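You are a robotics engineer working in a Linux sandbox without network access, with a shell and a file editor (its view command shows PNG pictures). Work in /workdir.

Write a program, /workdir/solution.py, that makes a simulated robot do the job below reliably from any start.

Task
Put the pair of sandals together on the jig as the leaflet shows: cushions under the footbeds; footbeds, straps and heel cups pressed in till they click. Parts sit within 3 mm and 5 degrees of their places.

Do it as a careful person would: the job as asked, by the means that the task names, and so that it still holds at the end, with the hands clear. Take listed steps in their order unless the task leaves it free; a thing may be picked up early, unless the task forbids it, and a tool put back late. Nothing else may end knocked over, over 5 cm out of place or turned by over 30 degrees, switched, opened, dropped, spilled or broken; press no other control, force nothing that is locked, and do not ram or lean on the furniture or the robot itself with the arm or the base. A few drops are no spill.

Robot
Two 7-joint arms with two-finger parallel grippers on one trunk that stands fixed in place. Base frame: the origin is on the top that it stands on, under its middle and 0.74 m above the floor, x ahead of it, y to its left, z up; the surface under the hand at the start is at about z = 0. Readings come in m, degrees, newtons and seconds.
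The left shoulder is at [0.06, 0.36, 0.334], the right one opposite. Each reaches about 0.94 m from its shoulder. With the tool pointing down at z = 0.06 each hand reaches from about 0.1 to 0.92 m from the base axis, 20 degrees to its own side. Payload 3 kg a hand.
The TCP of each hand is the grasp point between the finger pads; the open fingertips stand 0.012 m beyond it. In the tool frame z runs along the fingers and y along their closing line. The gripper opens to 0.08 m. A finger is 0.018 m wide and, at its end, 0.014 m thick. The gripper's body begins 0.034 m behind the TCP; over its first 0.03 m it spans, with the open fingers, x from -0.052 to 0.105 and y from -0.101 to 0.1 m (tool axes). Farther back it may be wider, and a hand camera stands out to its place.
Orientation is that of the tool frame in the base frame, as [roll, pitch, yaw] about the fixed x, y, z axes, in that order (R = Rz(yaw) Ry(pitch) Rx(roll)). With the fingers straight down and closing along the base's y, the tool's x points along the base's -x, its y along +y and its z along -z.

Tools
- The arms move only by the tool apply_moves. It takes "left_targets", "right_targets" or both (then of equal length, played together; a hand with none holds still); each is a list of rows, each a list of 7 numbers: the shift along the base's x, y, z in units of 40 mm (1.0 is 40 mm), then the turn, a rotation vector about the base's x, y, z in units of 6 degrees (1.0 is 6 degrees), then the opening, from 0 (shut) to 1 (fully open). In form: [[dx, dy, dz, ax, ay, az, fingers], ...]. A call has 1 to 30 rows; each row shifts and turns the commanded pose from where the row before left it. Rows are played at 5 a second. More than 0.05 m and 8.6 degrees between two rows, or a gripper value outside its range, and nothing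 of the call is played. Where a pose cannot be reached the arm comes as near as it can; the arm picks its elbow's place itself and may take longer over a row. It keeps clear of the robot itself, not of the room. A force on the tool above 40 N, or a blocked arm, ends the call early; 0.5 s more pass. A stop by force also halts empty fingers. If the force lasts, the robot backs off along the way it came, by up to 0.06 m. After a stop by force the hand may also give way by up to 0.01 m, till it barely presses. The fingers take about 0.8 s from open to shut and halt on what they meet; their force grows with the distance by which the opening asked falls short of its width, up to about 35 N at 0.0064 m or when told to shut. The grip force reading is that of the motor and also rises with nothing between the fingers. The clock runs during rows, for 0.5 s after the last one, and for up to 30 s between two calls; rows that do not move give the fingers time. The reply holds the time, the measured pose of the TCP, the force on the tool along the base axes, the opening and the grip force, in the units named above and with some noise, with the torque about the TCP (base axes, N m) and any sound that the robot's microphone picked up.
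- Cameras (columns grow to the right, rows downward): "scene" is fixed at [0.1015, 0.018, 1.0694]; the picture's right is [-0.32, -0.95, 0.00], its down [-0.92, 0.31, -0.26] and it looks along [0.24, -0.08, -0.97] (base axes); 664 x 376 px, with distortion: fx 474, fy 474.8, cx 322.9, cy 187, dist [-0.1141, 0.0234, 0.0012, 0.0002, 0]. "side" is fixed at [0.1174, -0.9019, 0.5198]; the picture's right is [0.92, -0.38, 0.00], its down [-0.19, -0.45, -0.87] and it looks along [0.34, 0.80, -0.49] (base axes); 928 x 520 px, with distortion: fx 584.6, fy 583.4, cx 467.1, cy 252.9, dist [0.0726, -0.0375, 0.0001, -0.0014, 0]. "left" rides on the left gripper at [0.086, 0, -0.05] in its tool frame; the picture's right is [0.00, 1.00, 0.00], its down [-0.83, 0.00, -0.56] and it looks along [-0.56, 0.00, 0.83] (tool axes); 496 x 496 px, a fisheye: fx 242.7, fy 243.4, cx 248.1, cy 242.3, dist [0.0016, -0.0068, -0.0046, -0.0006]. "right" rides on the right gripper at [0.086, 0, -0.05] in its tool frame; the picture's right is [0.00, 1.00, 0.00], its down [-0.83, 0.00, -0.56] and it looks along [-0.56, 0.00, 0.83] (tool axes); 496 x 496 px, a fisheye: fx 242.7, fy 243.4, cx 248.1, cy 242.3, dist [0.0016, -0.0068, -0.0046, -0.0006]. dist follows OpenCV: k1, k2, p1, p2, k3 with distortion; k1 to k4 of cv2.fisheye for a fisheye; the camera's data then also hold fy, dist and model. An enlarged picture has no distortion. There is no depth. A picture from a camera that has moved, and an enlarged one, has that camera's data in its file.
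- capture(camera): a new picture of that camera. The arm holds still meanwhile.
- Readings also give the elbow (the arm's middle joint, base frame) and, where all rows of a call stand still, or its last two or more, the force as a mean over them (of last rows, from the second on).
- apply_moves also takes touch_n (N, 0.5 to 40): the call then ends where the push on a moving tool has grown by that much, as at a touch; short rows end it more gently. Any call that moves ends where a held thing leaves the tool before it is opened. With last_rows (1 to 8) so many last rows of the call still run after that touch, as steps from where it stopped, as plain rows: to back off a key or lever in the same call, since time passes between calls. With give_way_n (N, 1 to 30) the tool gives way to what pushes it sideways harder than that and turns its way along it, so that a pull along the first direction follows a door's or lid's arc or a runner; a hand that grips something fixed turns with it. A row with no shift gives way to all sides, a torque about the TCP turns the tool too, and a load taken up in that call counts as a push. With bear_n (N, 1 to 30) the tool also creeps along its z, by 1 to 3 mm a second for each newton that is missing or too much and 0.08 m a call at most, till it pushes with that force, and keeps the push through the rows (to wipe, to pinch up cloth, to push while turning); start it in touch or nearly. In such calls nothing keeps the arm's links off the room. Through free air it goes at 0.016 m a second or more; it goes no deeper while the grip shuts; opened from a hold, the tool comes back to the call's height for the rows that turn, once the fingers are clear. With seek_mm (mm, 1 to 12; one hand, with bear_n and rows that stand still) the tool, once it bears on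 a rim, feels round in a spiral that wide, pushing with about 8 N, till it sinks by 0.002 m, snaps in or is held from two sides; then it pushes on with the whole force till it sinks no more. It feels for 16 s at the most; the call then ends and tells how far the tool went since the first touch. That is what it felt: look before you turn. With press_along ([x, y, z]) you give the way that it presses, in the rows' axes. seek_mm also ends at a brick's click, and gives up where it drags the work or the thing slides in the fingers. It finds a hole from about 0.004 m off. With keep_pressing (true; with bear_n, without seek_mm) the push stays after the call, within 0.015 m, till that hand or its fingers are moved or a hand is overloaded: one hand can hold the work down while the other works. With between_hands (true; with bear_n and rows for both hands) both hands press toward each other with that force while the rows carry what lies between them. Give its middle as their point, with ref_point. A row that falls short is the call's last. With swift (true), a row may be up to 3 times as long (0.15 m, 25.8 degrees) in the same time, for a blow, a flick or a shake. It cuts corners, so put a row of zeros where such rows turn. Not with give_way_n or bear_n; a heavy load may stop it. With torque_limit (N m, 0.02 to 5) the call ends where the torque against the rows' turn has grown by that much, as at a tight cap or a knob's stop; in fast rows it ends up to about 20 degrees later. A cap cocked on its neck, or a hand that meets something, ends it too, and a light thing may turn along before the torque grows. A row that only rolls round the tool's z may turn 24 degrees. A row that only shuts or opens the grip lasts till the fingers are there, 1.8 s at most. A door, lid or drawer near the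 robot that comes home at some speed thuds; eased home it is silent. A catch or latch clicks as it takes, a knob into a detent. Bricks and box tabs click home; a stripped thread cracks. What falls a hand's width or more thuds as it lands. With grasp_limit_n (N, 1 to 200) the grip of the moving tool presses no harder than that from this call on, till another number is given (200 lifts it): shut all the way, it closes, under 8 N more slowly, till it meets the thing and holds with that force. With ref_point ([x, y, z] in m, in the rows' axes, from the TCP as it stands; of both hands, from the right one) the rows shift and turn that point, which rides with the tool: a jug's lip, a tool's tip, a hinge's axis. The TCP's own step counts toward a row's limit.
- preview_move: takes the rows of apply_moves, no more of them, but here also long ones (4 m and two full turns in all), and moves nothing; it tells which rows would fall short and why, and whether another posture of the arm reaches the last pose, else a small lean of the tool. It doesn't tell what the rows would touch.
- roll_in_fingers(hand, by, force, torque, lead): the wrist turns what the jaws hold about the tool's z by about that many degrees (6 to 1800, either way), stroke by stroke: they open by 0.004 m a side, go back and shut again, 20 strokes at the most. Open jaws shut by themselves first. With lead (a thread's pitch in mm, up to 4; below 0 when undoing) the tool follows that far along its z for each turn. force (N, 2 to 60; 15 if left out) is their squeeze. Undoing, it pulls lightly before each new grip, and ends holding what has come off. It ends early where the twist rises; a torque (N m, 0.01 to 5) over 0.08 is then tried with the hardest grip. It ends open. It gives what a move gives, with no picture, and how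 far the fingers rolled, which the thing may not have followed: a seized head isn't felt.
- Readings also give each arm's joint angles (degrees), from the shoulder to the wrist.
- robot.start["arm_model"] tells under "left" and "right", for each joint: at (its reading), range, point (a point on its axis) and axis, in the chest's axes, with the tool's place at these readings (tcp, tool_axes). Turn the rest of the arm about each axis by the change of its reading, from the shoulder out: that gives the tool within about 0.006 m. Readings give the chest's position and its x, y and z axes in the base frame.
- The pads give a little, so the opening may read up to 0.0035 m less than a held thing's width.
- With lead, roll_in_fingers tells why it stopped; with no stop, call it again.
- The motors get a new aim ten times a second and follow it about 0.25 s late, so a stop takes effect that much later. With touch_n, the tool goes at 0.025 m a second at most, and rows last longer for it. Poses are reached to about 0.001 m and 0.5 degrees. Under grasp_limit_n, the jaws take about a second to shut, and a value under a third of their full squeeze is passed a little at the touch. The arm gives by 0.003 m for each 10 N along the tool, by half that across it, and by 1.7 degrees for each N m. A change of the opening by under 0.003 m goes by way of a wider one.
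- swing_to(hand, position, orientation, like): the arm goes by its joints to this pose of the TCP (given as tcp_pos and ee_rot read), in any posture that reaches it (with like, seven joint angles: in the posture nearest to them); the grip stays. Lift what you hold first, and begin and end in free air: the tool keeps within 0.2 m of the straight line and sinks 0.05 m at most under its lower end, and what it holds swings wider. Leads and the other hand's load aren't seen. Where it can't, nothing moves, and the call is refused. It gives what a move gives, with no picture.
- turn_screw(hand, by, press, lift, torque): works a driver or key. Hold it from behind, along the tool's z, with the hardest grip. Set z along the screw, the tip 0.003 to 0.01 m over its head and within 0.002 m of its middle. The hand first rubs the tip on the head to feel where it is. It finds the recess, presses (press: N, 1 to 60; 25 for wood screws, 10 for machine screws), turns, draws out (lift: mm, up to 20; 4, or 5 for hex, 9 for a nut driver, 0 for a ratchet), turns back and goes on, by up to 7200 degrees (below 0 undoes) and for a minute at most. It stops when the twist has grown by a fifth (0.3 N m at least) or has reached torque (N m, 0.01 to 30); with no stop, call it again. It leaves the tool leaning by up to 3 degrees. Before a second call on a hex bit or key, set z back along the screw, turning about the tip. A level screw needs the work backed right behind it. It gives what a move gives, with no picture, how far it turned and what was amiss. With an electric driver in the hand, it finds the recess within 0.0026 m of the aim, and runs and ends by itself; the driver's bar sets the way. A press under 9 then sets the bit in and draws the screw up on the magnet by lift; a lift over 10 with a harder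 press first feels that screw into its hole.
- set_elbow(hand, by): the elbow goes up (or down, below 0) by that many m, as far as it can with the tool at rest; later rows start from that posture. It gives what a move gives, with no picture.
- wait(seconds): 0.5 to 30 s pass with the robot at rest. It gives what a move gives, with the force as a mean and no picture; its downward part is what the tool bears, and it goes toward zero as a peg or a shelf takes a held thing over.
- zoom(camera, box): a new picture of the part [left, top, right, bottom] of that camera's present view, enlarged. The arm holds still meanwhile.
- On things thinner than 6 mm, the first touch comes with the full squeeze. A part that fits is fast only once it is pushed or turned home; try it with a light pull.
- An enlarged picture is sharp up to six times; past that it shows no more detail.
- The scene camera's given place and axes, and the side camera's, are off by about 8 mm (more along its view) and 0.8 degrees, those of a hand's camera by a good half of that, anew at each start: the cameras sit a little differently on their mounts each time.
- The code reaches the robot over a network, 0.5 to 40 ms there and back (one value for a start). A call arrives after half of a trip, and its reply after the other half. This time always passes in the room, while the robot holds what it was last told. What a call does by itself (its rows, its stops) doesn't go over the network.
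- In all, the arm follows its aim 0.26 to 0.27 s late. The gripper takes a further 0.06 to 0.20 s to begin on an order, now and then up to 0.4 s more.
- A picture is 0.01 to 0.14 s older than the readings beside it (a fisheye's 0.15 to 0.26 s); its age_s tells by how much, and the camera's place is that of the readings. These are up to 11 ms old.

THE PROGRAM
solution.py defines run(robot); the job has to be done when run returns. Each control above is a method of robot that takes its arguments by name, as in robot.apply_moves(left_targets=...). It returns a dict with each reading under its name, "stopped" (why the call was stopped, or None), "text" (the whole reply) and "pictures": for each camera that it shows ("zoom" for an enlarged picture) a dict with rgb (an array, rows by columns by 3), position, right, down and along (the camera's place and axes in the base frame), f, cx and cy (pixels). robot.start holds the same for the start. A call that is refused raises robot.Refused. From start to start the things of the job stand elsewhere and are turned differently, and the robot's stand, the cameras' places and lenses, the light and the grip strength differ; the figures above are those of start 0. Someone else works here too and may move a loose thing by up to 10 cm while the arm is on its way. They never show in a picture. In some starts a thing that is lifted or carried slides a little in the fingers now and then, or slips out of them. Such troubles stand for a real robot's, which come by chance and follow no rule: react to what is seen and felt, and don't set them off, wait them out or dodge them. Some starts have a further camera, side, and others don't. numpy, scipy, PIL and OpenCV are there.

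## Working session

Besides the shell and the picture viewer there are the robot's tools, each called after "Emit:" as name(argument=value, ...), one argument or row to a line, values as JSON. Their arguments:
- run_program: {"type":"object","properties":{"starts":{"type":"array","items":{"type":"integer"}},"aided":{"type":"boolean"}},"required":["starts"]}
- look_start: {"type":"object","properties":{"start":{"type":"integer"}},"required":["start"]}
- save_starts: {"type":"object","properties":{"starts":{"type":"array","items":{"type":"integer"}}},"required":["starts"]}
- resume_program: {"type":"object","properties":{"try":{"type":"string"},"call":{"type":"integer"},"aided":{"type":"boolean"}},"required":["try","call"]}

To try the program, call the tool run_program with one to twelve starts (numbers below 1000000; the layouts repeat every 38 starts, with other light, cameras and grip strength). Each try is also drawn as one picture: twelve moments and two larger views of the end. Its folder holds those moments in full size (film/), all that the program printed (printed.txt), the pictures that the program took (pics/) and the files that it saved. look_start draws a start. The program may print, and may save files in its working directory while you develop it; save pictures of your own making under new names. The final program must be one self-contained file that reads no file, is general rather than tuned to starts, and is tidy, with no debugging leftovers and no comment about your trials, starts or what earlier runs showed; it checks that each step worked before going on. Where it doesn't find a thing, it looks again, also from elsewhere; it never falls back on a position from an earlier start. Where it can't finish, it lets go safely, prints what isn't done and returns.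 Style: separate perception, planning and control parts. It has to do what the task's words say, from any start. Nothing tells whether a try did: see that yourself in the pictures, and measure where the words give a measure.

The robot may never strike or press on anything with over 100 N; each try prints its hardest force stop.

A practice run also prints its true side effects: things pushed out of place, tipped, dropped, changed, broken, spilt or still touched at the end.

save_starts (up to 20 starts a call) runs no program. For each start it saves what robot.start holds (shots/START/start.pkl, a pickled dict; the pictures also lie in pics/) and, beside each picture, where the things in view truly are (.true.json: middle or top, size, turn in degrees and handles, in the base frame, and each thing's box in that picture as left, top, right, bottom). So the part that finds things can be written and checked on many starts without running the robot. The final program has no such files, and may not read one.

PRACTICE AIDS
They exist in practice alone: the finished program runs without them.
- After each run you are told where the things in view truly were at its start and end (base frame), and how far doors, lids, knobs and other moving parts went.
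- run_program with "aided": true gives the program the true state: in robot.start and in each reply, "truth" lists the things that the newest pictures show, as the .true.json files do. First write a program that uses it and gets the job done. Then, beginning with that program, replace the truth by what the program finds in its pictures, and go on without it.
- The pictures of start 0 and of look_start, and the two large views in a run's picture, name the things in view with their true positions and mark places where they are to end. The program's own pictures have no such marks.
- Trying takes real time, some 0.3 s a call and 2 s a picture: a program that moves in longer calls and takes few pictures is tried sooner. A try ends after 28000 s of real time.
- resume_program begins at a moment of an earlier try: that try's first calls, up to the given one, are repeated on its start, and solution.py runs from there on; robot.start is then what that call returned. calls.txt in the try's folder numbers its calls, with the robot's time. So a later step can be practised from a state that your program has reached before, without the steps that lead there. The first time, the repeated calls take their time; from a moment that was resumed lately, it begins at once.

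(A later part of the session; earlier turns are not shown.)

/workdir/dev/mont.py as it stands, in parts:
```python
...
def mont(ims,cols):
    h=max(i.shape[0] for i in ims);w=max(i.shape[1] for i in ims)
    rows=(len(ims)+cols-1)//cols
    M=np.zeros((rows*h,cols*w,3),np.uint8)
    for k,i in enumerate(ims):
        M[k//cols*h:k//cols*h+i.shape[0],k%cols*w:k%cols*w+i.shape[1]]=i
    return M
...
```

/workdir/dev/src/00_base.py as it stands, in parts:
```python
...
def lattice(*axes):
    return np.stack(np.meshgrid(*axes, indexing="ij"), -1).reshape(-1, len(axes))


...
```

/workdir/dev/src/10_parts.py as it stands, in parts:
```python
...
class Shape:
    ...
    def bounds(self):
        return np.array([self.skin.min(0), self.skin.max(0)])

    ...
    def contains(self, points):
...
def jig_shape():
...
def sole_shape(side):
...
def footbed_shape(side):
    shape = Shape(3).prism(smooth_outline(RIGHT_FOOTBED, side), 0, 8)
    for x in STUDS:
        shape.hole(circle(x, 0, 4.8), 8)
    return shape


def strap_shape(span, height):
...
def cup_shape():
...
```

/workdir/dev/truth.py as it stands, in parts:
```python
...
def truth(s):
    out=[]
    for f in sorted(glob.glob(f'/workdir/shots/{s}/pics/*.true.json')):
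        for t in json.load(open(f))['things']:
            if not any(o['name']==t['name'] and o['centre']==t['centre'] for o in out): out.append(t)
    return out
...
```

```bash
cd /workdir; cat dev/src/40_kin.py; cat dev/collect.py; cat dev/truth.py dev/mont.py
```

```text
# ======================================================================================================================
# Planning
# ======================================================================================================================


class Terrain:
    """A height map of all that a hand has to keep clear of."""
    CELL = 2 * MM
    CORNER = np.array([-0.3, -1.15])
    SIZE = np.array([650, 1150])

    def __init__(self, points):
        self.height = np.zeros(self.SIZE, np.float32)
        np.maximum.at(self.height, self.cells(points), points[:, 2])
        self._grown = {}

    @classmethod
    def cells(cls, points):
        index = np.clip(((points[..., :2] - cls.CORNER) / cls.CELL).astype(int), 0, cls.SIZE - 1)
        return index[..., 0], index[..., 1]

    def grown(self, margin):
        if margin not in self._grown:
            cells = round(margin / self.CELL)
            square = round(0.45 * cells)
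            height = cv2.dilate(self.height, np.ones((2 * square + 1,) * 2, np.uint8))
            cross = cv2.getStructuringElement(cv2.MORPH_CROSS, (3, 3))
            self._grown[margin] = cv2.dilate(height, cross, iterations=cells - square)
        return self._grown[margin]

    def headroom(self, points, margin):
        """How far each point is above the highest thing within a margin around it."""
        return points[..., 2] - self.grown(margin)[self.cells(points)]


class Chain:
    """The kinematics of one arm, and balls that cover its links."""
    UPPER, BEND, FORE, WRIST, HAND = 0.316, 0.0825, 0.384, 0.088, 0.207
    LINKS = ((2, (0, 0, 0)), (1, (0, 0, 0)), (2, (0, 0, UPPER)), (1, (BEND, 0, 0)), (2, (-BEND, 0, FORE)),
             (1, (0, 0, 0)), (2, (-WRIST, 0, HAND)))
    # Each ball: the joint that carries it, its place in that joint's frame and its radius, in mm.
    BALLS = np.array([
        (1, 0, 77, 0, 65), (1, 0, -77, 0, 65), (1, 0, 0, 0, 62), (1, 0, 0, 110, 60), (1, 0, 0, 210, 60),
        (3, 0, 50, 0, 62), (3, 0, -50, 0, 62), (3, -82, 0, 90, 60), (3, -82, 0, 180, 58),
        (4, 0, 75, -100, 35), (4, 0, -75, -100, 35), (4, 0, 75, 0, 52), (4, 0, -75, 0, 52), (5, 0, 0, 0, 50),
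        (6, 0, 0, -225, 46), (6, 0, 0, -180, 46), (6, 0, 0, -130, 46), (6, -62, 0, -125, 27),
        (6, 0, 66, -70, 40), (6, 0, -66, -70, 40), (6, -12, 0, -68, 42), (6, 88, 0, -65, 24),
        (6, 0, 35, -15, 14), (6, 0, -35, -15, 14)])
    RADII = BALLS[:, 4] * MM
    SHOULDER, BEYOND_SHOULDER, BEYOND_ELBOW = slice(0, 3), slice(5, 17), slice(11, None)
    COLUMN = MM * np.array([(0, 0, -90, 57), (0, 0, -150, 57), (0, 0, -210, 58), (0, 0, -280, 62), (-75, 0, -285, 72)])

    def __init__(self, model, chest):
        self.shoulder = np.add(model["point"][0], chest)
        sense = np.sign(model["axis"][0][2])
        self.signs = np.array([sense, 1, sense, 1, sense, 1, sense])
        self.limits = np.sort(np.radians(model["range"]) * self.signs[:, None], axis=1)
        self.column = self.COLUMN + np.append(self.shoulder, 0)

    def joints(self, postures):
        """The places and the axes of all joints' frames; the last one is the tool's."""
        postures = np.atleast_2d(postures)
        places, axes = [], []
        place, rotation = np.tile(self.shoulder, (len(postures), 1)), np.eye(3)
        for (axis, offset), angle in zip(self.LINKS, postures.T):
            place, rotation = place + rotation @ np.array(offset, float), rotation @ turn(axis, angle)
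            places.append(place)
            axes.append(rotation)
        return np.stack(places, 1), np.stack(axes, 1)

    def tool(self, posture):
        places, axes = self.joints(posture)
        return frame(places[0, -1], axes[0, -1])

    def balls(self, postures):
        places, axes = self.joints(postures)
        joint = self.BALLS[:, 0]
        return places[:, joint] + np.einsum("nkij,kj->nki", axes[:, joint], self.BALLS[:, 1:4] * MM)

    def postures(self, tool):
        """All postures that give a tool pose, in closed form for each of many angles of the last joint."""
        q7 = np.arange(*self.limits[6], 3 * DEG)
        hand = tool[:3, :3] @ turn(2, -q7)
        wrist = carry(tool, (0, 0, -self.HAND)) + self.WRIST * hand[:, :, 0]
        back = np.einsum("nji,nj->ni", hand, self.shoulder - wrist)
        upper, fore = np.hypot(self.BEND, self.UPPER), np.hypot(self.BEND, self.FORE)
        found = []
        with np.errstate(invalid="ignore", divide="ignore"):
            q4 = (np.arctan(self.BEND / self.UPPER) + np.arctan(self.BEND / self.FORE)
                  + np.arccos((dot(back, back) - upper ** 2 - fore ** 2) / (2 * upper * fore)))
            folded = -(np.array([-self.BEND, 0, self.FORE]) + turn(1, -q4) @ np.array([self.BEND, 0, self.UPPER]))
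            for wrist_side, shoulder_side in product((1, -1), repeat=2):
                q6 = (wrist_side * np.arccos(folded[:, 2] / np.hypot(back[:, 0], back[:, 2]))
                      - np.arctan2(back[:, 0], back[:, 2]))
                rolled = np.einsum("nij,nj->ni", turn(1, q6), back)
                q5 = np.arctan2(0, folded[:, 0]) - np.arctan2(rolled[:, 1], rolled[:, 0])
                arm = hand @ turn(1, -q6) @ turn(2, -q5) @ turn(1, -q4)
                q1 = np.arctan2(shoulder_side * arm[:, 1, 2], shoulder_side * arm[:, 0, 2])
                q2 = shoulder_side * np.arccos(arm[:, 2, 2].clip(-1, 1))
                q3 = np.arctan2(shoulder_side * arm[:, 2, 1], -shoulder_side * arm[:, 2, 0])
                q5, q6 = (np.array([q5, q6]) + np.pi) % (2 * np.pi) - np.pi
                found.append(np.c_[q1, q2, q3, q4, q5, q6, q7])
            found = np.concatenate(found)
            return found[(self.slack(found) > 2 * DEG).all(1)]

    def slack(self, postures):
        """How far each joint is from the nearer of its ends."""
        return np.minimum(postures - self.limits[:, 0], self.limits[:, 1] - postures)


def gap(centres, radii, other_centres, other_radii):
    """The least distance between two sets of balls, for each of many arrangements."""
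    apart = length(centres[..., :, None, :] - other_centres[..., None, :, :])
    return (apart - radii[:, None] - other_radii).min((-1, -2))


def travel(a, b):
    """A measure of the time that it takes to go between postures."""
    change = np.abs(a - b)
    return change.max(-1) + 0.2 * change.sum(-1)


class Pilot:
    """Finds postures and ways for one arm, clear of the terrain, the camera's pole and both arms."""
    POLE = np.array([(0, 0, height, 0.045) for height in np.arange(0.03, 1.1, 0.06)])
    HAND_SKIN = thinned(np.concatenate([finger_skin(0), finger_skin(0.04), finger_skin(WIDEST), PALM_SKIN]), 0.014)

    def __init__(self, chain, terrain, other_chain, other_posture):
        self.chain, self.terrain = chain, terrain
        other_arm = np.c_[other_chain.balls(other_posture)[0], Chain.RADII + 0.02]
        self.fixtures = np.concatenate([self.POLE, other_chain.column, other_arm])

    def body_gap(self, postures):
        """The least distance from the robot's own body, or nothing where the arm meets the terrain."""
        balls, radii, column = self.chain.balls(postures), Chain.RADII, self.chain.column
        near, far, links = Chain.SHOULDER, Chain.BEYOND_ELBOW, Chain.BEYOND_SHOULDER
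        least = np.min([gap(balls[:, far], radii[far], balls[:, near], radii[near]),
                        gap(balls[:, far], radii[far], column[:, :3], column[:, 3]),
                        gap(balls[:, 5:], radii[5:], self.fixtures[:, :3], self.fixtures[:, 3])], axis=0)
        return np.where((self.terrain.headroom(balls[:, links], 0.06) > radii[links]).all(1), least, 0)

    def rated_postures(self, tool):
        """The usable postures for a tool pose, and how awkward each is."""
        postures = self.chain.postures(tool)
        if not len(postures):
            return postures, np.zeros(0)
        elbow = self.chain.joints(postures)[0][:, 3, 2]
        cost = ((4 / (self.chain.slack(postures) / DEG + 1)).sum(1) + 5 * (elbow.max() - elbow)
                + np.abs(postures) @ (0, 0, 0.12, 0, 0.3, 0, 0))
        best = np.argsort(cost)[:90]
        room = self.body_gap(postures[best])
        usable = room > 0.012
        return postures[best][usable], cost[best][usable] + 2 * np.clip(1 - room[usable] / 0.05, 0, 1) ** 2

    def entry(self, low, high):
        """The postures at the high pose from which the tool can go straight to the low one, with their costs."""
        shift, _ = difference(low, high)
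        steps = max(1, round(length(shift) / 0.04))
        postures, cost = self.rated_postures(low)
        for step in range(1, steps + 1):
            if not len(postures):
                break
            above, above_cost = self.rated_postures(frame(shift * step / steps) @ low)
            jump = (np.abs(above[:, None] - postures) * (0.4, 1, 0.4, 1, 1, 1, 1)).max(-1)
            cost = np.where(jump < 22 * DEG, np.maximum(above_cost[:, None], cost), np.inf).min(1) + 0.05 * above_cost
            postures, cost = above[np.isfinite(cost)], cost[np.isfinite(cost)]
        return postures, cost

    def leg_is_clear(self, start, end, skin, margin):
        postures = np.linspace(start, end, int(np.abs(end - start) @ (22, 26, 14, 20, 8, 10, 4)) + 3)[1:]
        places, axes = self.chain.joints(postures)
        tcp, origin = places[:, -1], self.chain.tool(start)[:3, 3]
        straight = np.linspace(origin, tcp[-1], len(tcp) + 1)[1:]
        if length(tcp - straight).max() > 0.15 or tcp[:, 2].min() < min(origin[2], tcp[-1, 2]) - 0.035:
            return False
        points = skin @ axes[:, -1].transpose(0, 2, 1) + tcp[:, None]
        return self.terrain.headroom(points, margin).min() > margin and self.body_gap(postures).min() > 0.008

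    def waypoints(self, start, end, random):
        """Postures through which a way may lead: above both ends, between them and scattered around."""
        found = []
        for posture in (start, end):
            tool = self.chain.tool(posture)
            outward = unit((tool[:3, 3] - self.chain.shoulder) * (1, 1, 0))
            for up, out in ((0.03, 0), (0.06, 0), (0.12, 0), (0.02, 0.06), (0.06, -0.08)):
                options = self.chain.postures(frame(out * outward) @ raised(tool, up))
                if len(options):
                    found.append(options[travel(options, posture).argmin()])
        lift = DEG * np.array([0, -10, 0, -14, 0, 0, 0])
        found += [start + share * (end - start) + up * lift for share in (0.25, 0.5, 0.75) for up in (0, 0.5, 1, 2)]
        found += [start + random.random() * (end - start) + random.uniform(0, 3) * lift + random.normal(0, 0.3, 7)
                  for _ in range(30)]
        return np.clip(found, self.chain.limits[:, 0] + 5 * DEG, self.chain.limits[:, 1] - 5 * DEG)

    def way(self, start, end, load, random, direct=True):
        """The postures to swing through, with the points of a load given in the tool frame; None if there is no way."""
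        skin = np.concatenate([self.HAND_SKIN, load])
        if direct and self.leg_is_clear(start, end, skin, 0.018):
            return [end]
        for margin in (0.018, 0.012, 0.006):
            nodes = np.array([start, end] + [posture for posture in self.waypoints(start, end, random)
                                             if self.leg_is_clear(posture, posture, skin, margin)])
            costs = travel(nodes[:, None], nodes) + 0.4
            costs[0, 1] *= direct
            checked = set()
            while len(checked) < 250:
                before = dijkstra(costs, indices=0, return_predecessors=True)[1]
                if before[1] < 0:
                    break
                route = [1]
                while route[0]:
                    route.insert(0, before[route[0]])
                legs = list(zip(route, route[1:]))
                for a, b in set(legs) - checked:
                    checked.add((a, b))
                    costs[a, b] *= self.leg_is_clear(nodes[a], nodes[b], skin, margin)
                if all(costs[leg] for leg in legs):
                    return list(nodes[route[1:]])
        return None


import pickle
class Arms:
    def __init__(self, robot):
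        self.robot, self.state = robot, robot.start
        self.chains={h:Chain(robot.start['arm_model'][h],robot.start['chest position']) for h in HANDS}
        self.log=[]
    def tool(self,h): return frame(self.state[h+'_tcp_pos'],Rotation.from_euler('xyz',self.state[h+'_ee_rot'],degrees=True).as_matrix())
    def posture(self,h): return np.radians(self.state[h+'_joint angles'])*self.chains[h].signs
    def swing(self,h,q):
        t=self.chains[h].tool(q)
        try: self.state=self.robot.swing_to(hand=h,position=t[:3,3].tolist(),orientation=Rotation.from_matrix(t[:3,:3]).as_euler('xyz',degrees=True).tolist(),like=(np.degrees(q)*self.chains[h].signs).tolist())
        except self.robot.Refused as e: print('REFUSED',np.degrees(q).round()); return False
        if self.state['stopped']: print(self.state['stopped'])
        return True
    def shot(self,h,tag,points=None,box=None):
        if points is not None:
            l=carry(inverse(self.tool(h)@CAMERA_MOUNT),points); r=length(l[:,:2]); uv=l[:,:2]*(243*np.arctan2(r,l[:,2])/r)[:,None]+(248,242)
            box=np.clip(np.r_[uv.min(0),uv.max(0)],0,496)
        if box is None: pic=self.robot.capture(camera=h)['pictures'][h]
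        else: pic=self.robot.zoom(camera=h,box=[int(b) for b in box])['pictures']['zoom']
        self.log.append(dict(tag=tag,hand=h,pic=pic,tool=self.tool(h),box=box,q=self.posture(h)))
def run(robot):
    import time
    a=Arms(robot); T=robot.start['truth']; j=np.array([t for t in T if t['name']=='sandal jig'][0]['centre']); rng=np.random.default_rng(0)
    P=lattice(np.arange(0,.78,.004),np.arange(-1,.6,.004)); terrain=Terrain(np.c_[P,np.clip((P[:,0]-.53)*1.75,.1,.3)])
    park=np.radians([0,-25,0,100,0,105,0])
    def reach(h,tool):
        o=HANDS[h=='left']; p=Pilot(a.chains[h],terrain,a.chains[o],a.posture(o)); Q,c=p.rated_postures(tool)
        if not len(Q): print('no posture',h,tool[:3,3]); return False
        q=Q[(c+.3*travel(Q,a.posture(h))).argmin()]; w=p.way(a.posture(h),q,np.zeros((0,3)),rng)
        if w is None: print('no way'); return False
        ok=all(a.swing(h,x) for x in w); a.state=robot.wait(seconds=.5); return ok
    for h in HANDS: a.swing(h,park)
    ys=[y for y in np.arange(-1,.7,.2) if abs(y-j[1])<.55]
    for h in ('right','left'):
        for y in ys:
            if (y<.05)!=(h=='right'): continue
            R=turn(2,(90 if h=='right' else -90)*DEG)@DOWN@turn(1,20*DEG); tool=frame(np.array([.42,y,.5])-R@CAMERA_MOUNT[:3,3],R)
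            if not reach(h,tool): continue
            t0=time.time(); a.shot(h,f'fish {y:.1f} 0'); t1=time.time()
            for x0,y0 in product((-.04,.22,.46),(-.24,-.01)): a.shot(h,f'tile {y:.1f}',lattice([x0,x0+.13,x0+.27],[y+y0,y+y0+.25],[0]))
            t2=time.time()
            for k,d in enumerate([(-.03,0),(.03,.03)]):
                a.state=robot.apply_moves(**{h+'_targets':[[d[0]/.04,d[1]/.04,0,0,0,0,1]]+[[0]*6+[1]]*3}); a.shot(h,f'fish {y:.1f} {k+1}')
        for yaw in (-150,-60,30,120):
            R=turn(2,yaw*DEG)@DOWN; cam=j+R@turn(1,-18*DEG)@[0,0,-.27]
            if reach(h,frame(cam-R@CAMERA_MOUNT[:3,3],R)): a.shot(h,'jig',j+lattice([-.11,.11],[-.1,.1],[0]))
        reach(h,a.chains[h].tool(park))
    print(t1-t0,t2-t1)
    pickle.dump(a.log,open('log.pkl','wb'))
import json,glob,pickle,numpy as np
def truth(s):
    out=[]
    for f in sorted(glob.glob(f'/workdir/shots/{s}/pics/*.true.json')):
        for t in json.load(open(f))['things']:
            if not any(o['name']==t['name'] and o['centre']==t['centre'] for o in out): out.append(t)
    return out
if __name__=='__main__':
    names={}
    for s in range(38):
        T=truth(s)
        st=pickle.load(open(f'/workdir/shots/{s}/start.pkl','rb'))
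        j=[t for t in T if t['name']=='sandal jig']
        print(s,len(T),j[0]['centre'] if j else None,j[0]['yaw'] if j else None,list(st['pictures']),st['pictures']['scene']['position'],st['pictures']['scene']['f'],st['pictures']['left']['f'],st['left_tcp_pos'],st['right_tcp_pos'],st['chest position'],st['arm_model']['left']['point'][0])
        for t in T: names.setdefault(t['name'],[]).append(t)
    for n,L in names.items():
        c=np.array([t['centre'] for t in L]);print(n,len(L),c.min(0),c.max(0),set(tuple(t['size']) for t in L),set(t['tilt'] for t in L),set(k for t in L for k in t))
        if 'sole' in n or 'footbed' in n or 'ankle' in n: print([t['yaw'] for t in L])
import cv2,numpy as np,sys
def mont(ims,cols):
    h=max(i.shape[0] for i in ims);w=max(i.shape[1] for i in ims)
    rows=(len(ims)+cols-1)//cols
    M=np.zeros((rows*h,cols*w,3),np.uint8)
    for k,i in enumerate(ims):
        M[k//cols*h:k//cols*h+i.shape[0],k%cols*w:k%cols*w+i.shape[1]]=i
    return M
if __name__=='__main__':
    cv2.imwrite(sys.argv[1],mont([cv2.imread(f) for f in sys.argv[3:]],int(sys.argv[2])))
```

```bash
cd /workdir; cat > dev/viewlog.py <<'E'
import pickle,sys,cv2,numpy as np
from mont import mont
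L=pickle.load(open(sys.argv[1],'rb'))
for i,l in enumerate(L):
    p=l['pic']; print(i,l['tag'],l['hand'],p['rgb'].shape,round(p['f']),None if l['box'] is None else np.round(l['box']),[k for k in p if k!='rgb'] if i<2 else '')
E
cd dev; python viewlog.py ../runs/018_start11/log.pkl; python - <<'E'
import pickle,cv2
from mont import mont
L=pickle.load(open('../runs/018_start11/log.pkl','rb'))
cv2.imwrite('/workdir/pics/m1.png',mont([l['pic']['rgb'][...,::-1] for l in L if l['tag'].startswith('fish') and l['tag'].endswith(' 0')],3))
cv2.imwrite('/workdir/pics/m2.png',mont([l['pic']['rgb'][...,::-1] for l in L if l['tag']=='tile -0.2'],3))
E
```

```text
0 fish -0.6 0 right (496, 496, 3) 243 None ['position', 'right', 'down', 'along', 'f', 'cx', 'cy', 'fy', 'dist', 'model', 'age_s']
1 tile -0.6 right (496, 496, 3) 564 [335.  79. 430. 197.] ['position', 'right', 'down', 'along', 'f', 'cx', 'cy', 'age_s']
2 tile -0.6 right (496, 496, 3) 796 [329. 179. 431. 288.] 
3 tile -0.6 right (496, 496, 3) 742 [214.  74. 341. 189.] 
4 tile -0.6 right (496, 496, 3) 881 [214. 177. 342. 290.] 
5 tile -0.6 right (496, 496, 3) 638 [112.  73. 229. 192.] 
6 tile -0.6 right (496, 496, 3) 857 [112. 177. 231. 290.] 
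7 fish -0.6 1 right (496, 496, 3) 243 None 
8 fish -0.6 2 right (496, 496, 3) 243 None 
9 fish -0.4 0 right (496, 496, 3) 243 None 
10 tile -0.4 right (496, 496, 3) 564 [335.  79. 430. 197.] 
11 tile -0.4 right (496, 496, 3) 803 [329. 179. 431. 288.] 
12 tile -0.4 right (496, 496, 3) 743 [214.  73. 342. 189.] 
13 tile -0.4 right (496, 496, 3) 881 [214. 177. 342. 290.] 
14 tile -0.4 right (496, 496, 3) 638 [112.  73. 229. 192.] 
15 tile -0.4 right (496, 496, 3) 857 [112. 177. 231. 290.] 
16 fish -0.4 1 right (496, 496, 3) 243 None 
17 fish -0.4 2 right (496, 496, 3) 243 None 
18 fish -0.2 0 right (496, 496, 3) 243 None 
19 tile -0.2 right (496, 496, 3) 568 [335.  81. 430. 198.] 
20 tile -0.2 right (496, 496, 3) 798 [328. 181. 430. 290.] 
21 tile -0.2 right (496, 496, 3) 743 [214.  75. 341. 190.] 
22 tile -0.2 right (496, 496, 3) 882 [214. 178. 341. 291.] 
23 tile -0.2 right (496, 496, 3) 651 [112.  74. 229. 193.] 
24 tile -0.2 right (496, 496, 3) 864 [111. 178. 230. 291.] 
25 fish -0.2 1 right (496, 496, 3) 243 None 
26 fish -0.2 2 right (496, 496, 3) 243 None 
27 fish -0.0 0 right (496, 496, 3) 243 None 
28 tile -0.0 right (496, 496, 3) 562 [335.  80. 431. 198.] 
29 tile -0.0 right (496, 496, 3) 786 [329. 180. 431. 289.] 
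30 tile -0.0 right (496, 496, 3) 738 [214.  74. 342. 189.] 
31 tile -0.0 right (496, 496, 3) 888 [214. 177. 342. 290.] 
32 tile -0.0 right (496, 496, 3) 645 [113.  73. 229. 192.] 
33 tile -0.0 right (496, 496, 3) 866 [112. 177. 231. 290.] 
34 fish -0.0 1 right (496, 496, 3) 243 None 
35 fish -0.0 2 right (496, 496, 3) 243 None 
36 jig right (496, 496, 3) 333 [137.  41. 374. 273.] 
37 jig right (496, 496, 3) 332 [132.  45. 374. 272.] 
38 jig right (496, 496, 3) 333 [137.  41. 373. 274.] 
39 jig right (496, 496, 3) 328 [132.  45. 374. 272.] 
40 fish 0.2 0 left (496, 496, 3) 243 None 
41 tile 0.2 left (496, 496, 3) 801 [ 66. 179. 168. 288.] 
42 tile 0.2 left (496, 496, 3) 564 [ 67.  79. 162. 197.] 
43 tile 0.2 left (496, 496, 3) 888 [155. 177. 283. 290.] 
44 tile 0.2 left (496, 496, 3) 743 [156.  74. 283. 189.] 
45 tile 0.2 left (496, 496, 3) 866 [266. 177. 385. 290.] 
46 tile 0.2 left (496, 496, 3) 638 [268.  73. 385. 192.] 
47 fish 0.2 1 left (496, 496, 3) 243 None 
48 fish 0.2 2 left (496, 496, 3) 243 None 
49 fish 0.4 0 left (496, 496, 3) 243 None 
50 tile 0.4 left (496, 496, 3) 792 [ 65. 180. 167. 289.] 
51 tile 0.4 left (496, 496, 3) 558 [ 66.  80. 161. 198.] 
52 tile 0.4 left (496, 496, 3) 888 [154. 178. 282. 290.] 
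53 tile 0.4 left (496, 496, 3) 745 [154.  74. 282. 190.] 
54 tile 0.4 left (496, 496, 3) 871 [265. 177. 384. 291.] 
55 tile 0.4 left (496, 496, 3) 648 [267.  74. 383. 193.] 
56 fish 0.4 1 left (496, 496, 3) 243 None 
57 fish 0.4 2 left (496, 496, 3) 243 None 
58 jig left (496, 496, 3) 333 [136.  40. 373. 274.] 
59 jig left (496, 496, 3) 330 [132.  44. 375. 271.] 
60 jig left (496, 496, 3) 333 [137.  41. 373. 274.] 
61 jig left (496, 496, 3) 330 [131.  45. 374. 272.] 
```

View /workdir/pics/m1.png

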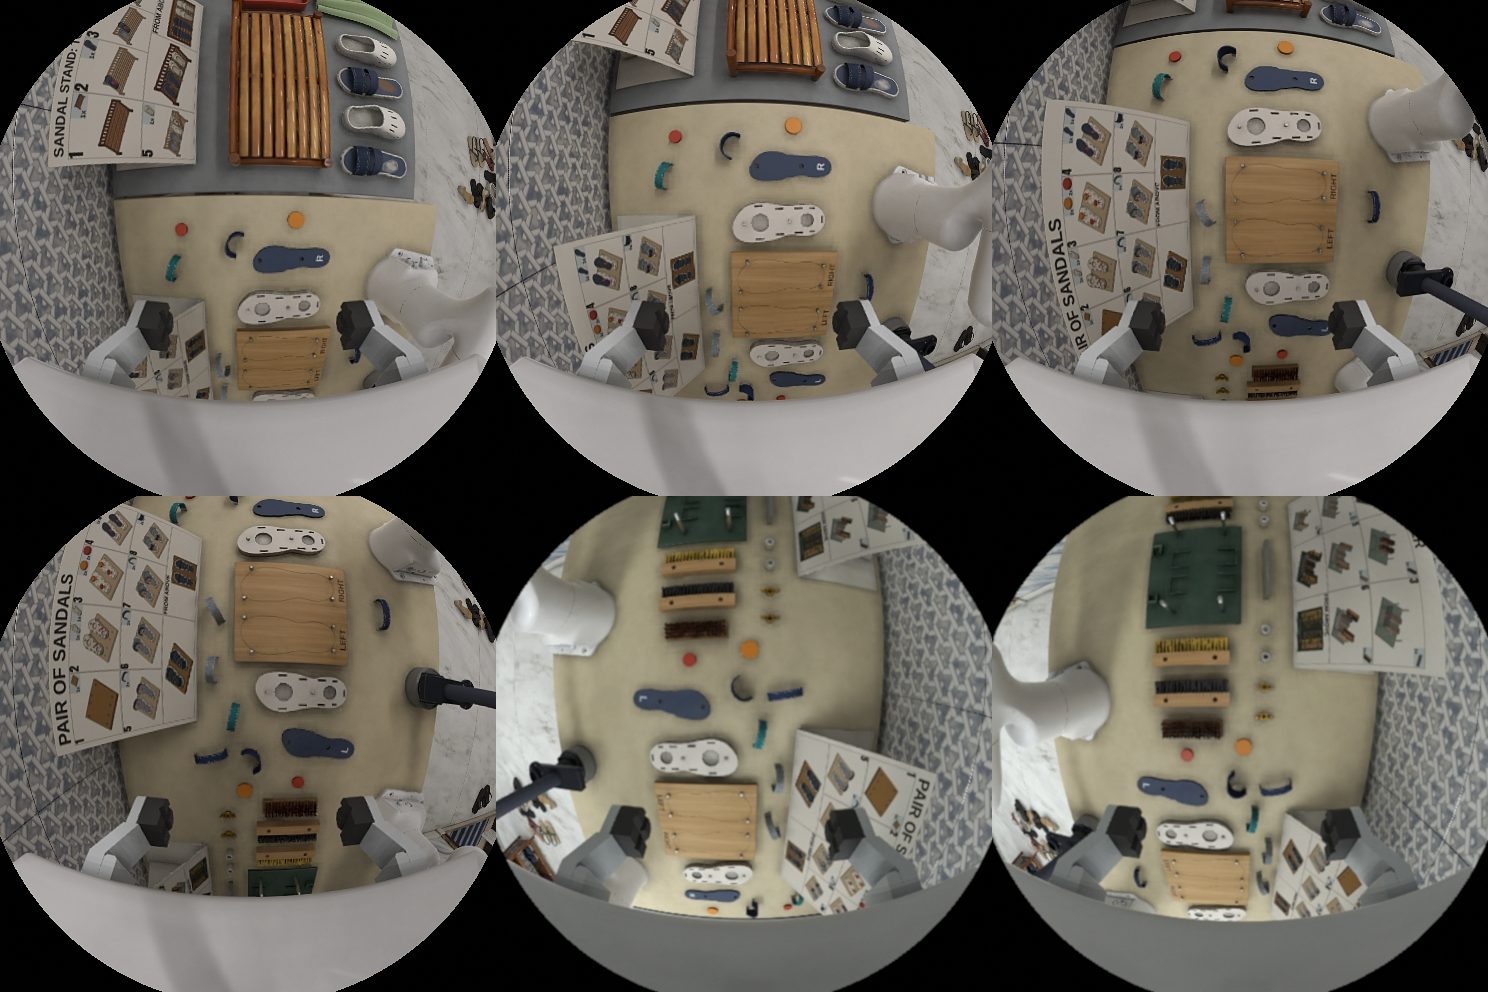

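View /workdir/pics/m2.png

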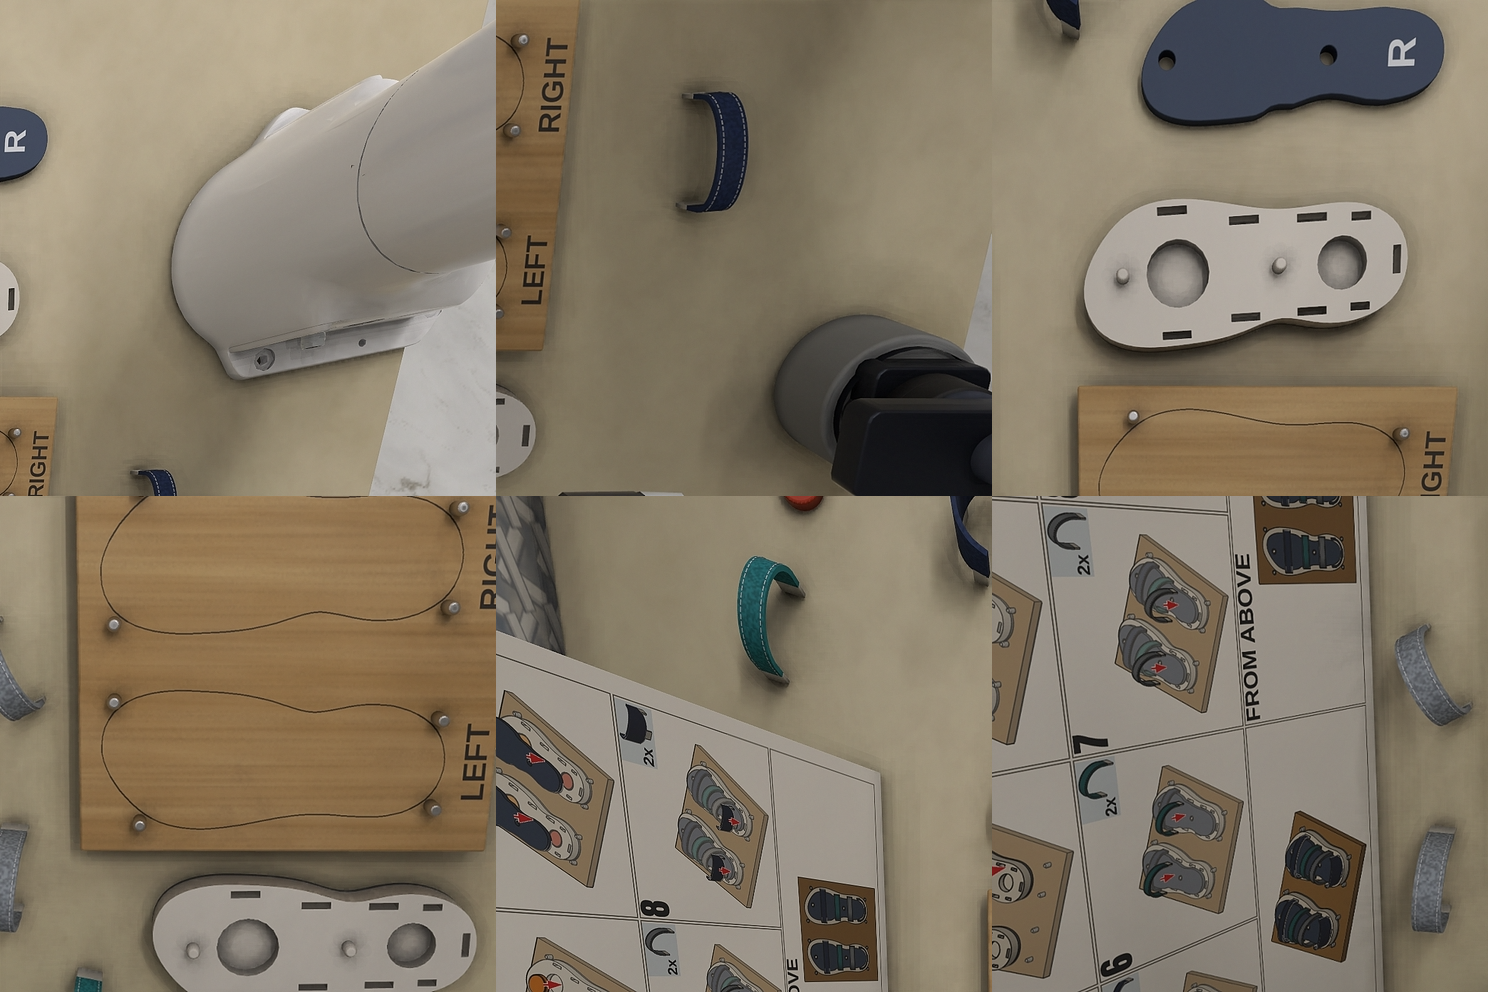

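```bash
cd /workdir/dev; python - <<'E'
from truth import truth
for t in truth(11): print({k:v for k,v in t.items() if k not in('box',)})
import numpy as np
print(sorted(set((t['name'],t['centre'][2],t['tilt']) for s in range(38) for t in truth(s))))
print([t for t in truth(27) if t['tilt']>5])
import pickle
L=pickle.load(open('../runs/018_start11/log.pkl','rb'))
print({k:v for k,v in L[1]['pic'].items() if k!='rgb'})
L=pickle.load(open('../runs/005_start0/log.pkl','rb'))
print(type(L),len(L),L[0].keys() if isinstance(L[0],dict) else L[0])
E
cat geo.py | head -40; ls ../runs/010_start0 ../runs/011_start0 ../runs/011_start0/pics; cat ../runs/011_start0/pics/*zoom*.json | head -30
```

```text
{'name': 'sandal jig', 'centre': [0.335, -0.14, 0.016], 'size': [0.22, 0.236, 0.032], 'yaw': -90.0, 'tilt': 0, 'foot_top_z': [0.0, 0.032]}
{'name': 'left sandal sole', 'centre': [0.313, 0.03, 0.014], 'size': [0.194, 0.08, 0.028], 'yaw': 1.0, 'tilt': 0, 'foot_top_z': [0.0, 0.028]}
{'name': 'heel cushion', 'centre': [0.31, 0.235, 0.005], 'size': [0.028, 0.028, 0.009], 'yaw': 11.0, 'tilt': 0, 'foot_top_z': [0.0, 0.009]}
{'name': 'ball cushion', 'centre': [0.432, 0.254, 0.005], 'size': [0.036, 0.036, 0.009], 'yaw': 76.0, 'tilt': 0, 'foot_top_z': [0.0, 0.009]}
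{'name': 'right sandal sole', 'centre': [0.352, -0.315, 0.014], 'size': [0.194, 0.08, 0.028], 'yaw': 4.0, 'tilt': 0, 'foot_top_z': [0.0, 0.028]}
{'name': 'heel cushion', 'centre': [0.57, -0.496, 0.005], 'size': [0.028, 0.028, 0.009], 'yaw': 147.0, 'tilt': 0, 'foot_top_z': [0.0, 0.009]}
{'name': 'ball cushion', 'centre': [0.323, -0.517, 0.005], 'size': [0.036, 0.036, 0.009], 'yaw': 136.0, 'tilt': 0, 'foot_top_z': [0.0, 0.009]}
{'name': 'left footbed', 'centre': [0.267, 0.148, 0.004], 'size': [0.174, 0.062, 0.008], 'yaw': -8.0, 'tilt': 0, 'foot_top_z': [0.0, 0.008]}
{'name': 'toe strap', 'centre': [0.504, 0.166, 0.022], 'size': [0.016, 0.071, 0.044], 'yaw': 101.0, 'tilt': 0, 'foot_top_z': [0.0, 0.044]}
{'name': 'instep strap', 'centre': [0.454, 0.083, 0.028], 'size': [0.016, 0.056, 0.055], 'yaw': -12.0, 'tilt': 0, 'foot_top_z': [0.0, 0.056]}
{'name': 'ankle strap', 'centre': [0.495, -0.014, 0.032], 'size': [0.016, 0.054, 0.064], 'yaw': -5.0, 'tilt': 0, 'foot_top_z': [0.0, 0.065]}
{'name': 'heel cup', 'centre': [0.414, 0.172, 0.026], 'size': [0.029, 0.052, 0.051], 'yaw': 31.0, 'tilt': 0, 'foot_top_z': [0.0, 0.051]}
{'name': 'right footbed', 'centre': [0.328, -0.43, 0.004], 'size': [0.174, 0.062, 0.008], 'yaw': 2.0, 'tilt': 0, 'foot_top_z': [0.0, 0.008]}
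{'name': 'toe strap', 'centre': [0.129, -0.157, 0.022], 'size': [0.016, 0.071, 0.044], 'yaw': 5.0, 'tilt': 0, 'foot_top_z': [0.0, 0.044]}
{'name': 'instep strap', 'centre': [0.588, -0.413, 0.028], 'size': [0.016, 0.056, 0.055], 'yaw': -16.0, 'tilt': 0, 'foot_top_z': [0.0, 0.056]}
{'name': 'ankle strap', 'centre': [0.492, -0.136, 0.032], 'size': [0.016, 0.054, 0.064], 'yaw': 27.0, 'tilt': 0, 'foot_top_z': [0.0, 0.065]}
[('ankle strap', 0.032, 0), ('ball cushion', 0.005, 0), ('heel cup', 0.026, 0), ('heel cushion', 0.005, 0), ('instep strap', 0.008, 90), ('instep strap', 0.028, 0), ('left footbed', 0.004, 0), ('left sandal sole', 0.014, 0), ('right footbed', 0.004, 0), ('right sandal sole', 0.014, 0), ('sandal jig', 0.016, 0), ('toe strap', 0.022, 0)]
[{'name': 'instep strap', 'centre': [0.124, -0.235, 0.008], 'size': [0.016, 0.056, 0.055], 'yaw': 64.0, 'tilt': 90, 'foot_top_z': [0.0, 0.016]}]
{'position': array([ 0.4193, -0.5996,  0.5002]), 'right': array([-1.    ,  0.0015, -0.0043]), 'down': array([3.000e-04, 9.682e-01, 2.501e-01]), 'along': array([ 0.0046,  0.2501, -0.9682]), 'f': 564.3, 'cx': -198.2, 'cy': 609.5, 'age_s': 0.182}
<class 'list'> 58 dict_keys(['tag', 'hand', 'pic', 'tcp', 'R', 'op'])
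import pickle,cv2,sys,numpy as np; sys.path.insert(0,'/workdir/dev')
from mont import mont
from scipy.spatial.transform import Rotation as Rot
from scipy.optimize import least_squares
from scipy.ndimage import map_coordinates
np.set_printoptions(precision=3,suppress=True,linewidth=200)
def cam(pic,cal):
    R=np.c_[pic['right'],pic['down'],pic['along']]; u,_,v=np.linalg.svd(R); R=u@v
    return pic['position']+R@cal[:3], R@Rot.from_rotvec(cal[3:6]).as_matrix()
def proj(pic,cal,P):
    p,R=cam(pic,cal); q=(P-p)@R; k=1+(cal[6] if len(cal)>6 else 0); o=cal[7:9] if len(cal)>7 else np.zeros(2)
    return np.stack([pic['f']*k*q[...,0]/q[...,2]+pic['cx']+o[0],pic['f']*k*q[...,1]/q[...,2]+pic['cy']+o[1]],-1)
def ortho(pic,cal,o,ax,ay,nx,ny):
    X,Y=np.meshgrid(np.arange(nx),np.arange(ny)); P=np.array(o)+X[...,None]*np.array(ax)+Y[...,None]*np.array(ay)
    uv=proj(pic,cal,P).astype(np.float32); return cv2.remap(pic['rgb'],uv[...,0],uv[...,1],cv2.INTER_CUBIC)
def grid(im,x0,y0,sx,sy,step):
    im=np.ascontiguousarray(im[...,::-1]);o=im.copy();h,w=im.shape[:2]
    for v in range(-1000,1001,step):
        x=int(round((v-x0)/sx));y=int(round((v-y0)/sy))
        if 0<=x<w: cv2.line(o,(x,0),(x,h),(0,0,255))
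        if 0<=y<h: cv2.line(o,(0,y),(w,y),(0,0,255))
    im=cv2.addWeighted(im,.7,o,.3,0)
    for v in range(-1000,1001,step):
        x=int(round((v-x0)/sx));y=int(round((v-y0)/sy))
        cv2.putText(im,str(v),(x,12),0,.4,(0,255,255));cv2.putText(im,str(v),(0,y),0,.4,(0,255,255))
    return im
../runs/010_start0:
calls.txt
film
film.png
pics
printed.txt
solution.py

../runs/011_start0:
calls.txt
film
film.png
pics
printed.txt
solution.py

../runs/011_start0/pics:
079_zoom.json
079_zoom.png
089_zoom.json
089_zoom.png
098_zoom.json
098_zoom.png
101_zoom.json
101_zoom.png
110_zoom.json
110_zoom.png
115_zoom.json
115_zoom.png
121_zoom.json
121_zoom.png
130_zoom.json
130_zoom.png
132_zoom.json
132_zoom.png
141_zoom.json
141_zoom.png
146_zoom.json
146_zoom.png
{"position": [0.2969, -0.0348, 0.2001], "right": [0.0007, 1.0, 0.0014], "down": [0.8259, -0.0014, 0.5639], "along": [0.5639, 0.0007, -0.8259], "f": 477.0, "cx": 248.1, "cy": 232.7, "age_s": 0.203}{"position": [0.2229, 0.2151, 0.065], "right": [-0.0824, 0.9966, 0.0009], "down": [0.8226, 0.0675, 0.5646], "along": [0.5626, 0.0473, -0.8253], "f": 428.6, "cx": 248.2, "cy": 110.7, "age_s": 0.217}{"position": [0.2332, -0.0326, 0.117], "right": [-0.0005, 1.0, -0.0007], "down": [0.8256, 0.0008, 0.5643], "along": [0.5643, -0.0003, -0.8256], "f": 428.6, "cx": 248.2, "cy": 110.7, "age_s": 0.195}{"position": [0.232, -0.0327, 0.1063], "right": [-0.0006, 1.0, -0.0003], "down": [0.8253, 0.0006, 0.5646], "along": [0.5646, 0.0001, -0.8253], "f": 428.6, "cx": 248.2, "cy": 110.7, "age_s": 0.193}{"position": [0.2325, -0.0329, 0.1058], "right": [-0.0012, 1.0, -0.0005], "down": [0.8239, 0.0013, 0.5666], "along": [0.5666, 0.0002, -0.8239], "f": 428.6, "cx": 248.2, "cy": 110.7, "age_s": 0.203}{"position": [0.2343, -0.0322, 0.2009], "right": [-0.0006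, 1.0, -0.0009], "down": [0.8248, 0.0011, 0.5654], "along": [0.5654, -0.0004, -0.8248], "f": 477.0, "cx": 248.1, "cy": 232.7, "age_s": 0.201}{"position": [0.4218, 0.1614, 0.0833], "right": [0.0376, 0.9993, -0.0035], "down": [0.8261, -0.0293, 0.5628], "along": [0.5622, -0.024, -0.8266], "f": 428.6, "cx": 248.2, "cy": 110.7, "age_s": 0.219}{"position": [0.2568, -0.0339, 0.126], "right": [0.008, 1.0, 0.0037], "down": [0.8253, -0.0087, 0.5647], "along": [0.5647, -0.0014, -0.8253], "f": 428.6, "cx": 248.2, "cy": 110.7, "age_s": 0.22}{"position": [0.2572, -0.0338, 0.1128], "right": [0.0083, 1.0, 0.0036], "down": [0.8256, -0.0089, 0.5642], "along": [0.5642, -0.0017, -0.8256], "f": 428.6, "cx": 248.2, "cy": 110.7, "age_s": 0.209}{"position": [0.2573, -0.0337, 0.1124], "right": [0.0074, 1.0, -0.0034], "down": [0.8264, -0.0042, 0.5631], "along": [0.5629, -0.0071, -0.8264], "f": 428.6, "cx": 248.2, "cy": 110.7, "age_s": 0.218}{"position": [0.2568, -0.0316, 0.2026], "right": [0.0069, 1.0, -0.0001], "down": [0.8255, -0.0057, 0.5645], "along": [0.5645, -0.0039, -0.8255], "f": 477.0, "cx": 248.1, "cy": 232.7, "age_s": 0.216}
```

```bash
cd /workdir/dev; cat > load.py <<'E'
import glob,sys,types
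def load(upto='99'):
    m=types.ModuleType('sol'); sys.modules['sol']=m
    for f in sorted(glob.glob('/workdir/dev/src/*.py')):
        if f.split('/')[-1][:2]<=upto: exec(compile(open(f).read(),f,'exec'),m.__dict__)
    return m
S=load()
globals().update({k:v for k,v in S.__dict__.items() if not k.startswith('__')})
import numpy as np
np.set_printoptions(precision=3,suppress=True,linewidth=200)
E
python - <<'E'
from load import *
from scipy.spatial import ConvexHull
for n,s in (('cup',cup_shape()),('toe',strap_shape(71,44)),('instep',strap_shape(56,55.5)),('ankle',strap_shape(54,64.5))):
    P=lattice(*[np.arange(a,b,.0005) for a,b in s.bounds.T]); com=P[s.contains(P)].mean(0)
    h=ConvexHull(s.skin); E=h.equations; d=-(E@np.r_[com,1]); foot=com+d[:,None]*E[:,:3]
    st=(np.c_[foot,np.ones(len(foot))]@E.T).max(1)<2e-5
    print(n,s.bounds,com,len(s.edges),len(s.skin),len(s.sparse_skin)); print(np.unique(np.round(np.c_[E[st,:3],d[st]*1000],2),axis=0))
for s in (jig_shape(),sole_shape(1),footbed_shape(-1)): print(s.bounds,len(s.edges),len(s.skin),len(s.sparse_skin))
E
python mont.py /workdir/pics/m1.png 4 ../runs/011_start0/pics/*.png
```

```text
cup [[-0.029 -0.026  0.   ]
 [ 0.     0.026  0.051]] [-0.018  0.     0.026] 1008 1092 108
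[[-1.    0.   -0.   10.83]
 [-0.   -0.   -1.   25.97]
 [ 0.47  0.    0.88 16.97]
 [ 1.   -0.   -0.   18.17]]
toe [[-0.008 -0.036  0.   ]
 [ 0.008  0.036  0.044]] [0.    0.    0.028] 680 778 84
[[-1.   -0.    0.    8.  ]
 [-0.   -0.03  1.   15.75]
 [-0.   -0.   -1.   28.24]
 [-0.    0.03  1.   15.75]
 [ 1.   -0.    0.    8.  ]]
instep [[-0.008 -0.028  0.   ]
 [ 0.008  0.028  0.056]] [0.    0.    0.032] 680 780 96
[[-1.    0.   -0.    8.  ]
 [-0.   -0.56  0.83 23.43]
 [-0.   -0.47  0.88 23.29]
 [ 0.   -0.37  0.93 23.19]
 [ 0.   -0.27  0.96 23.11]
 [-0.   -0.16  0.99 23.06]
 [ 0.   -0.06  1.   23.04]
 [-0.    0.   -1.   32.42]
 [-0.    0.06  1.   23.04]
 [-0.    0.16  0.99 23.06]
 [-0.    0.27  0.96 23.11]
 [ 0.    0.37  0.93 23.19]
 [-0.    0.47  0.88 23.29]
 [ 0.    0.56  0.83 23.43]
 [ 1.   -0.    0.    8.  ]]
ankle [[-0.008 -0.027  0.   ]
 [ 0.008  0.027  0.065]] [0.    0.    0.036] 700 800 98
[[-1.    0.   -0.    8.  ]
 [-0.   -0.93  0.37 24.61]
 [-0.   -0.9   0.44 24.61]
 [-0.   -0.07  1.   28.05]
 [-0.   -0.   -1.   36.37]
 [-0.    0.07  1.   28.05]
 [-0.    0.9   0.44 24.61]
 [-0.    0.93  0.37 24.61]
 [ 1.    0.    0.    8.  ]]
[[-0.118 -0.11   0.   ]
 [ 0.118  0.11   0.032]] 888 12470 816
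[[-0.097 -0.04   0.   ]
 [ 0.097  0.04   0.028]] 1572 4346 427
[[-0.087 -0.031  0.   ]
 [ 0.087  0.03   0.008]] 722 2520 130
```

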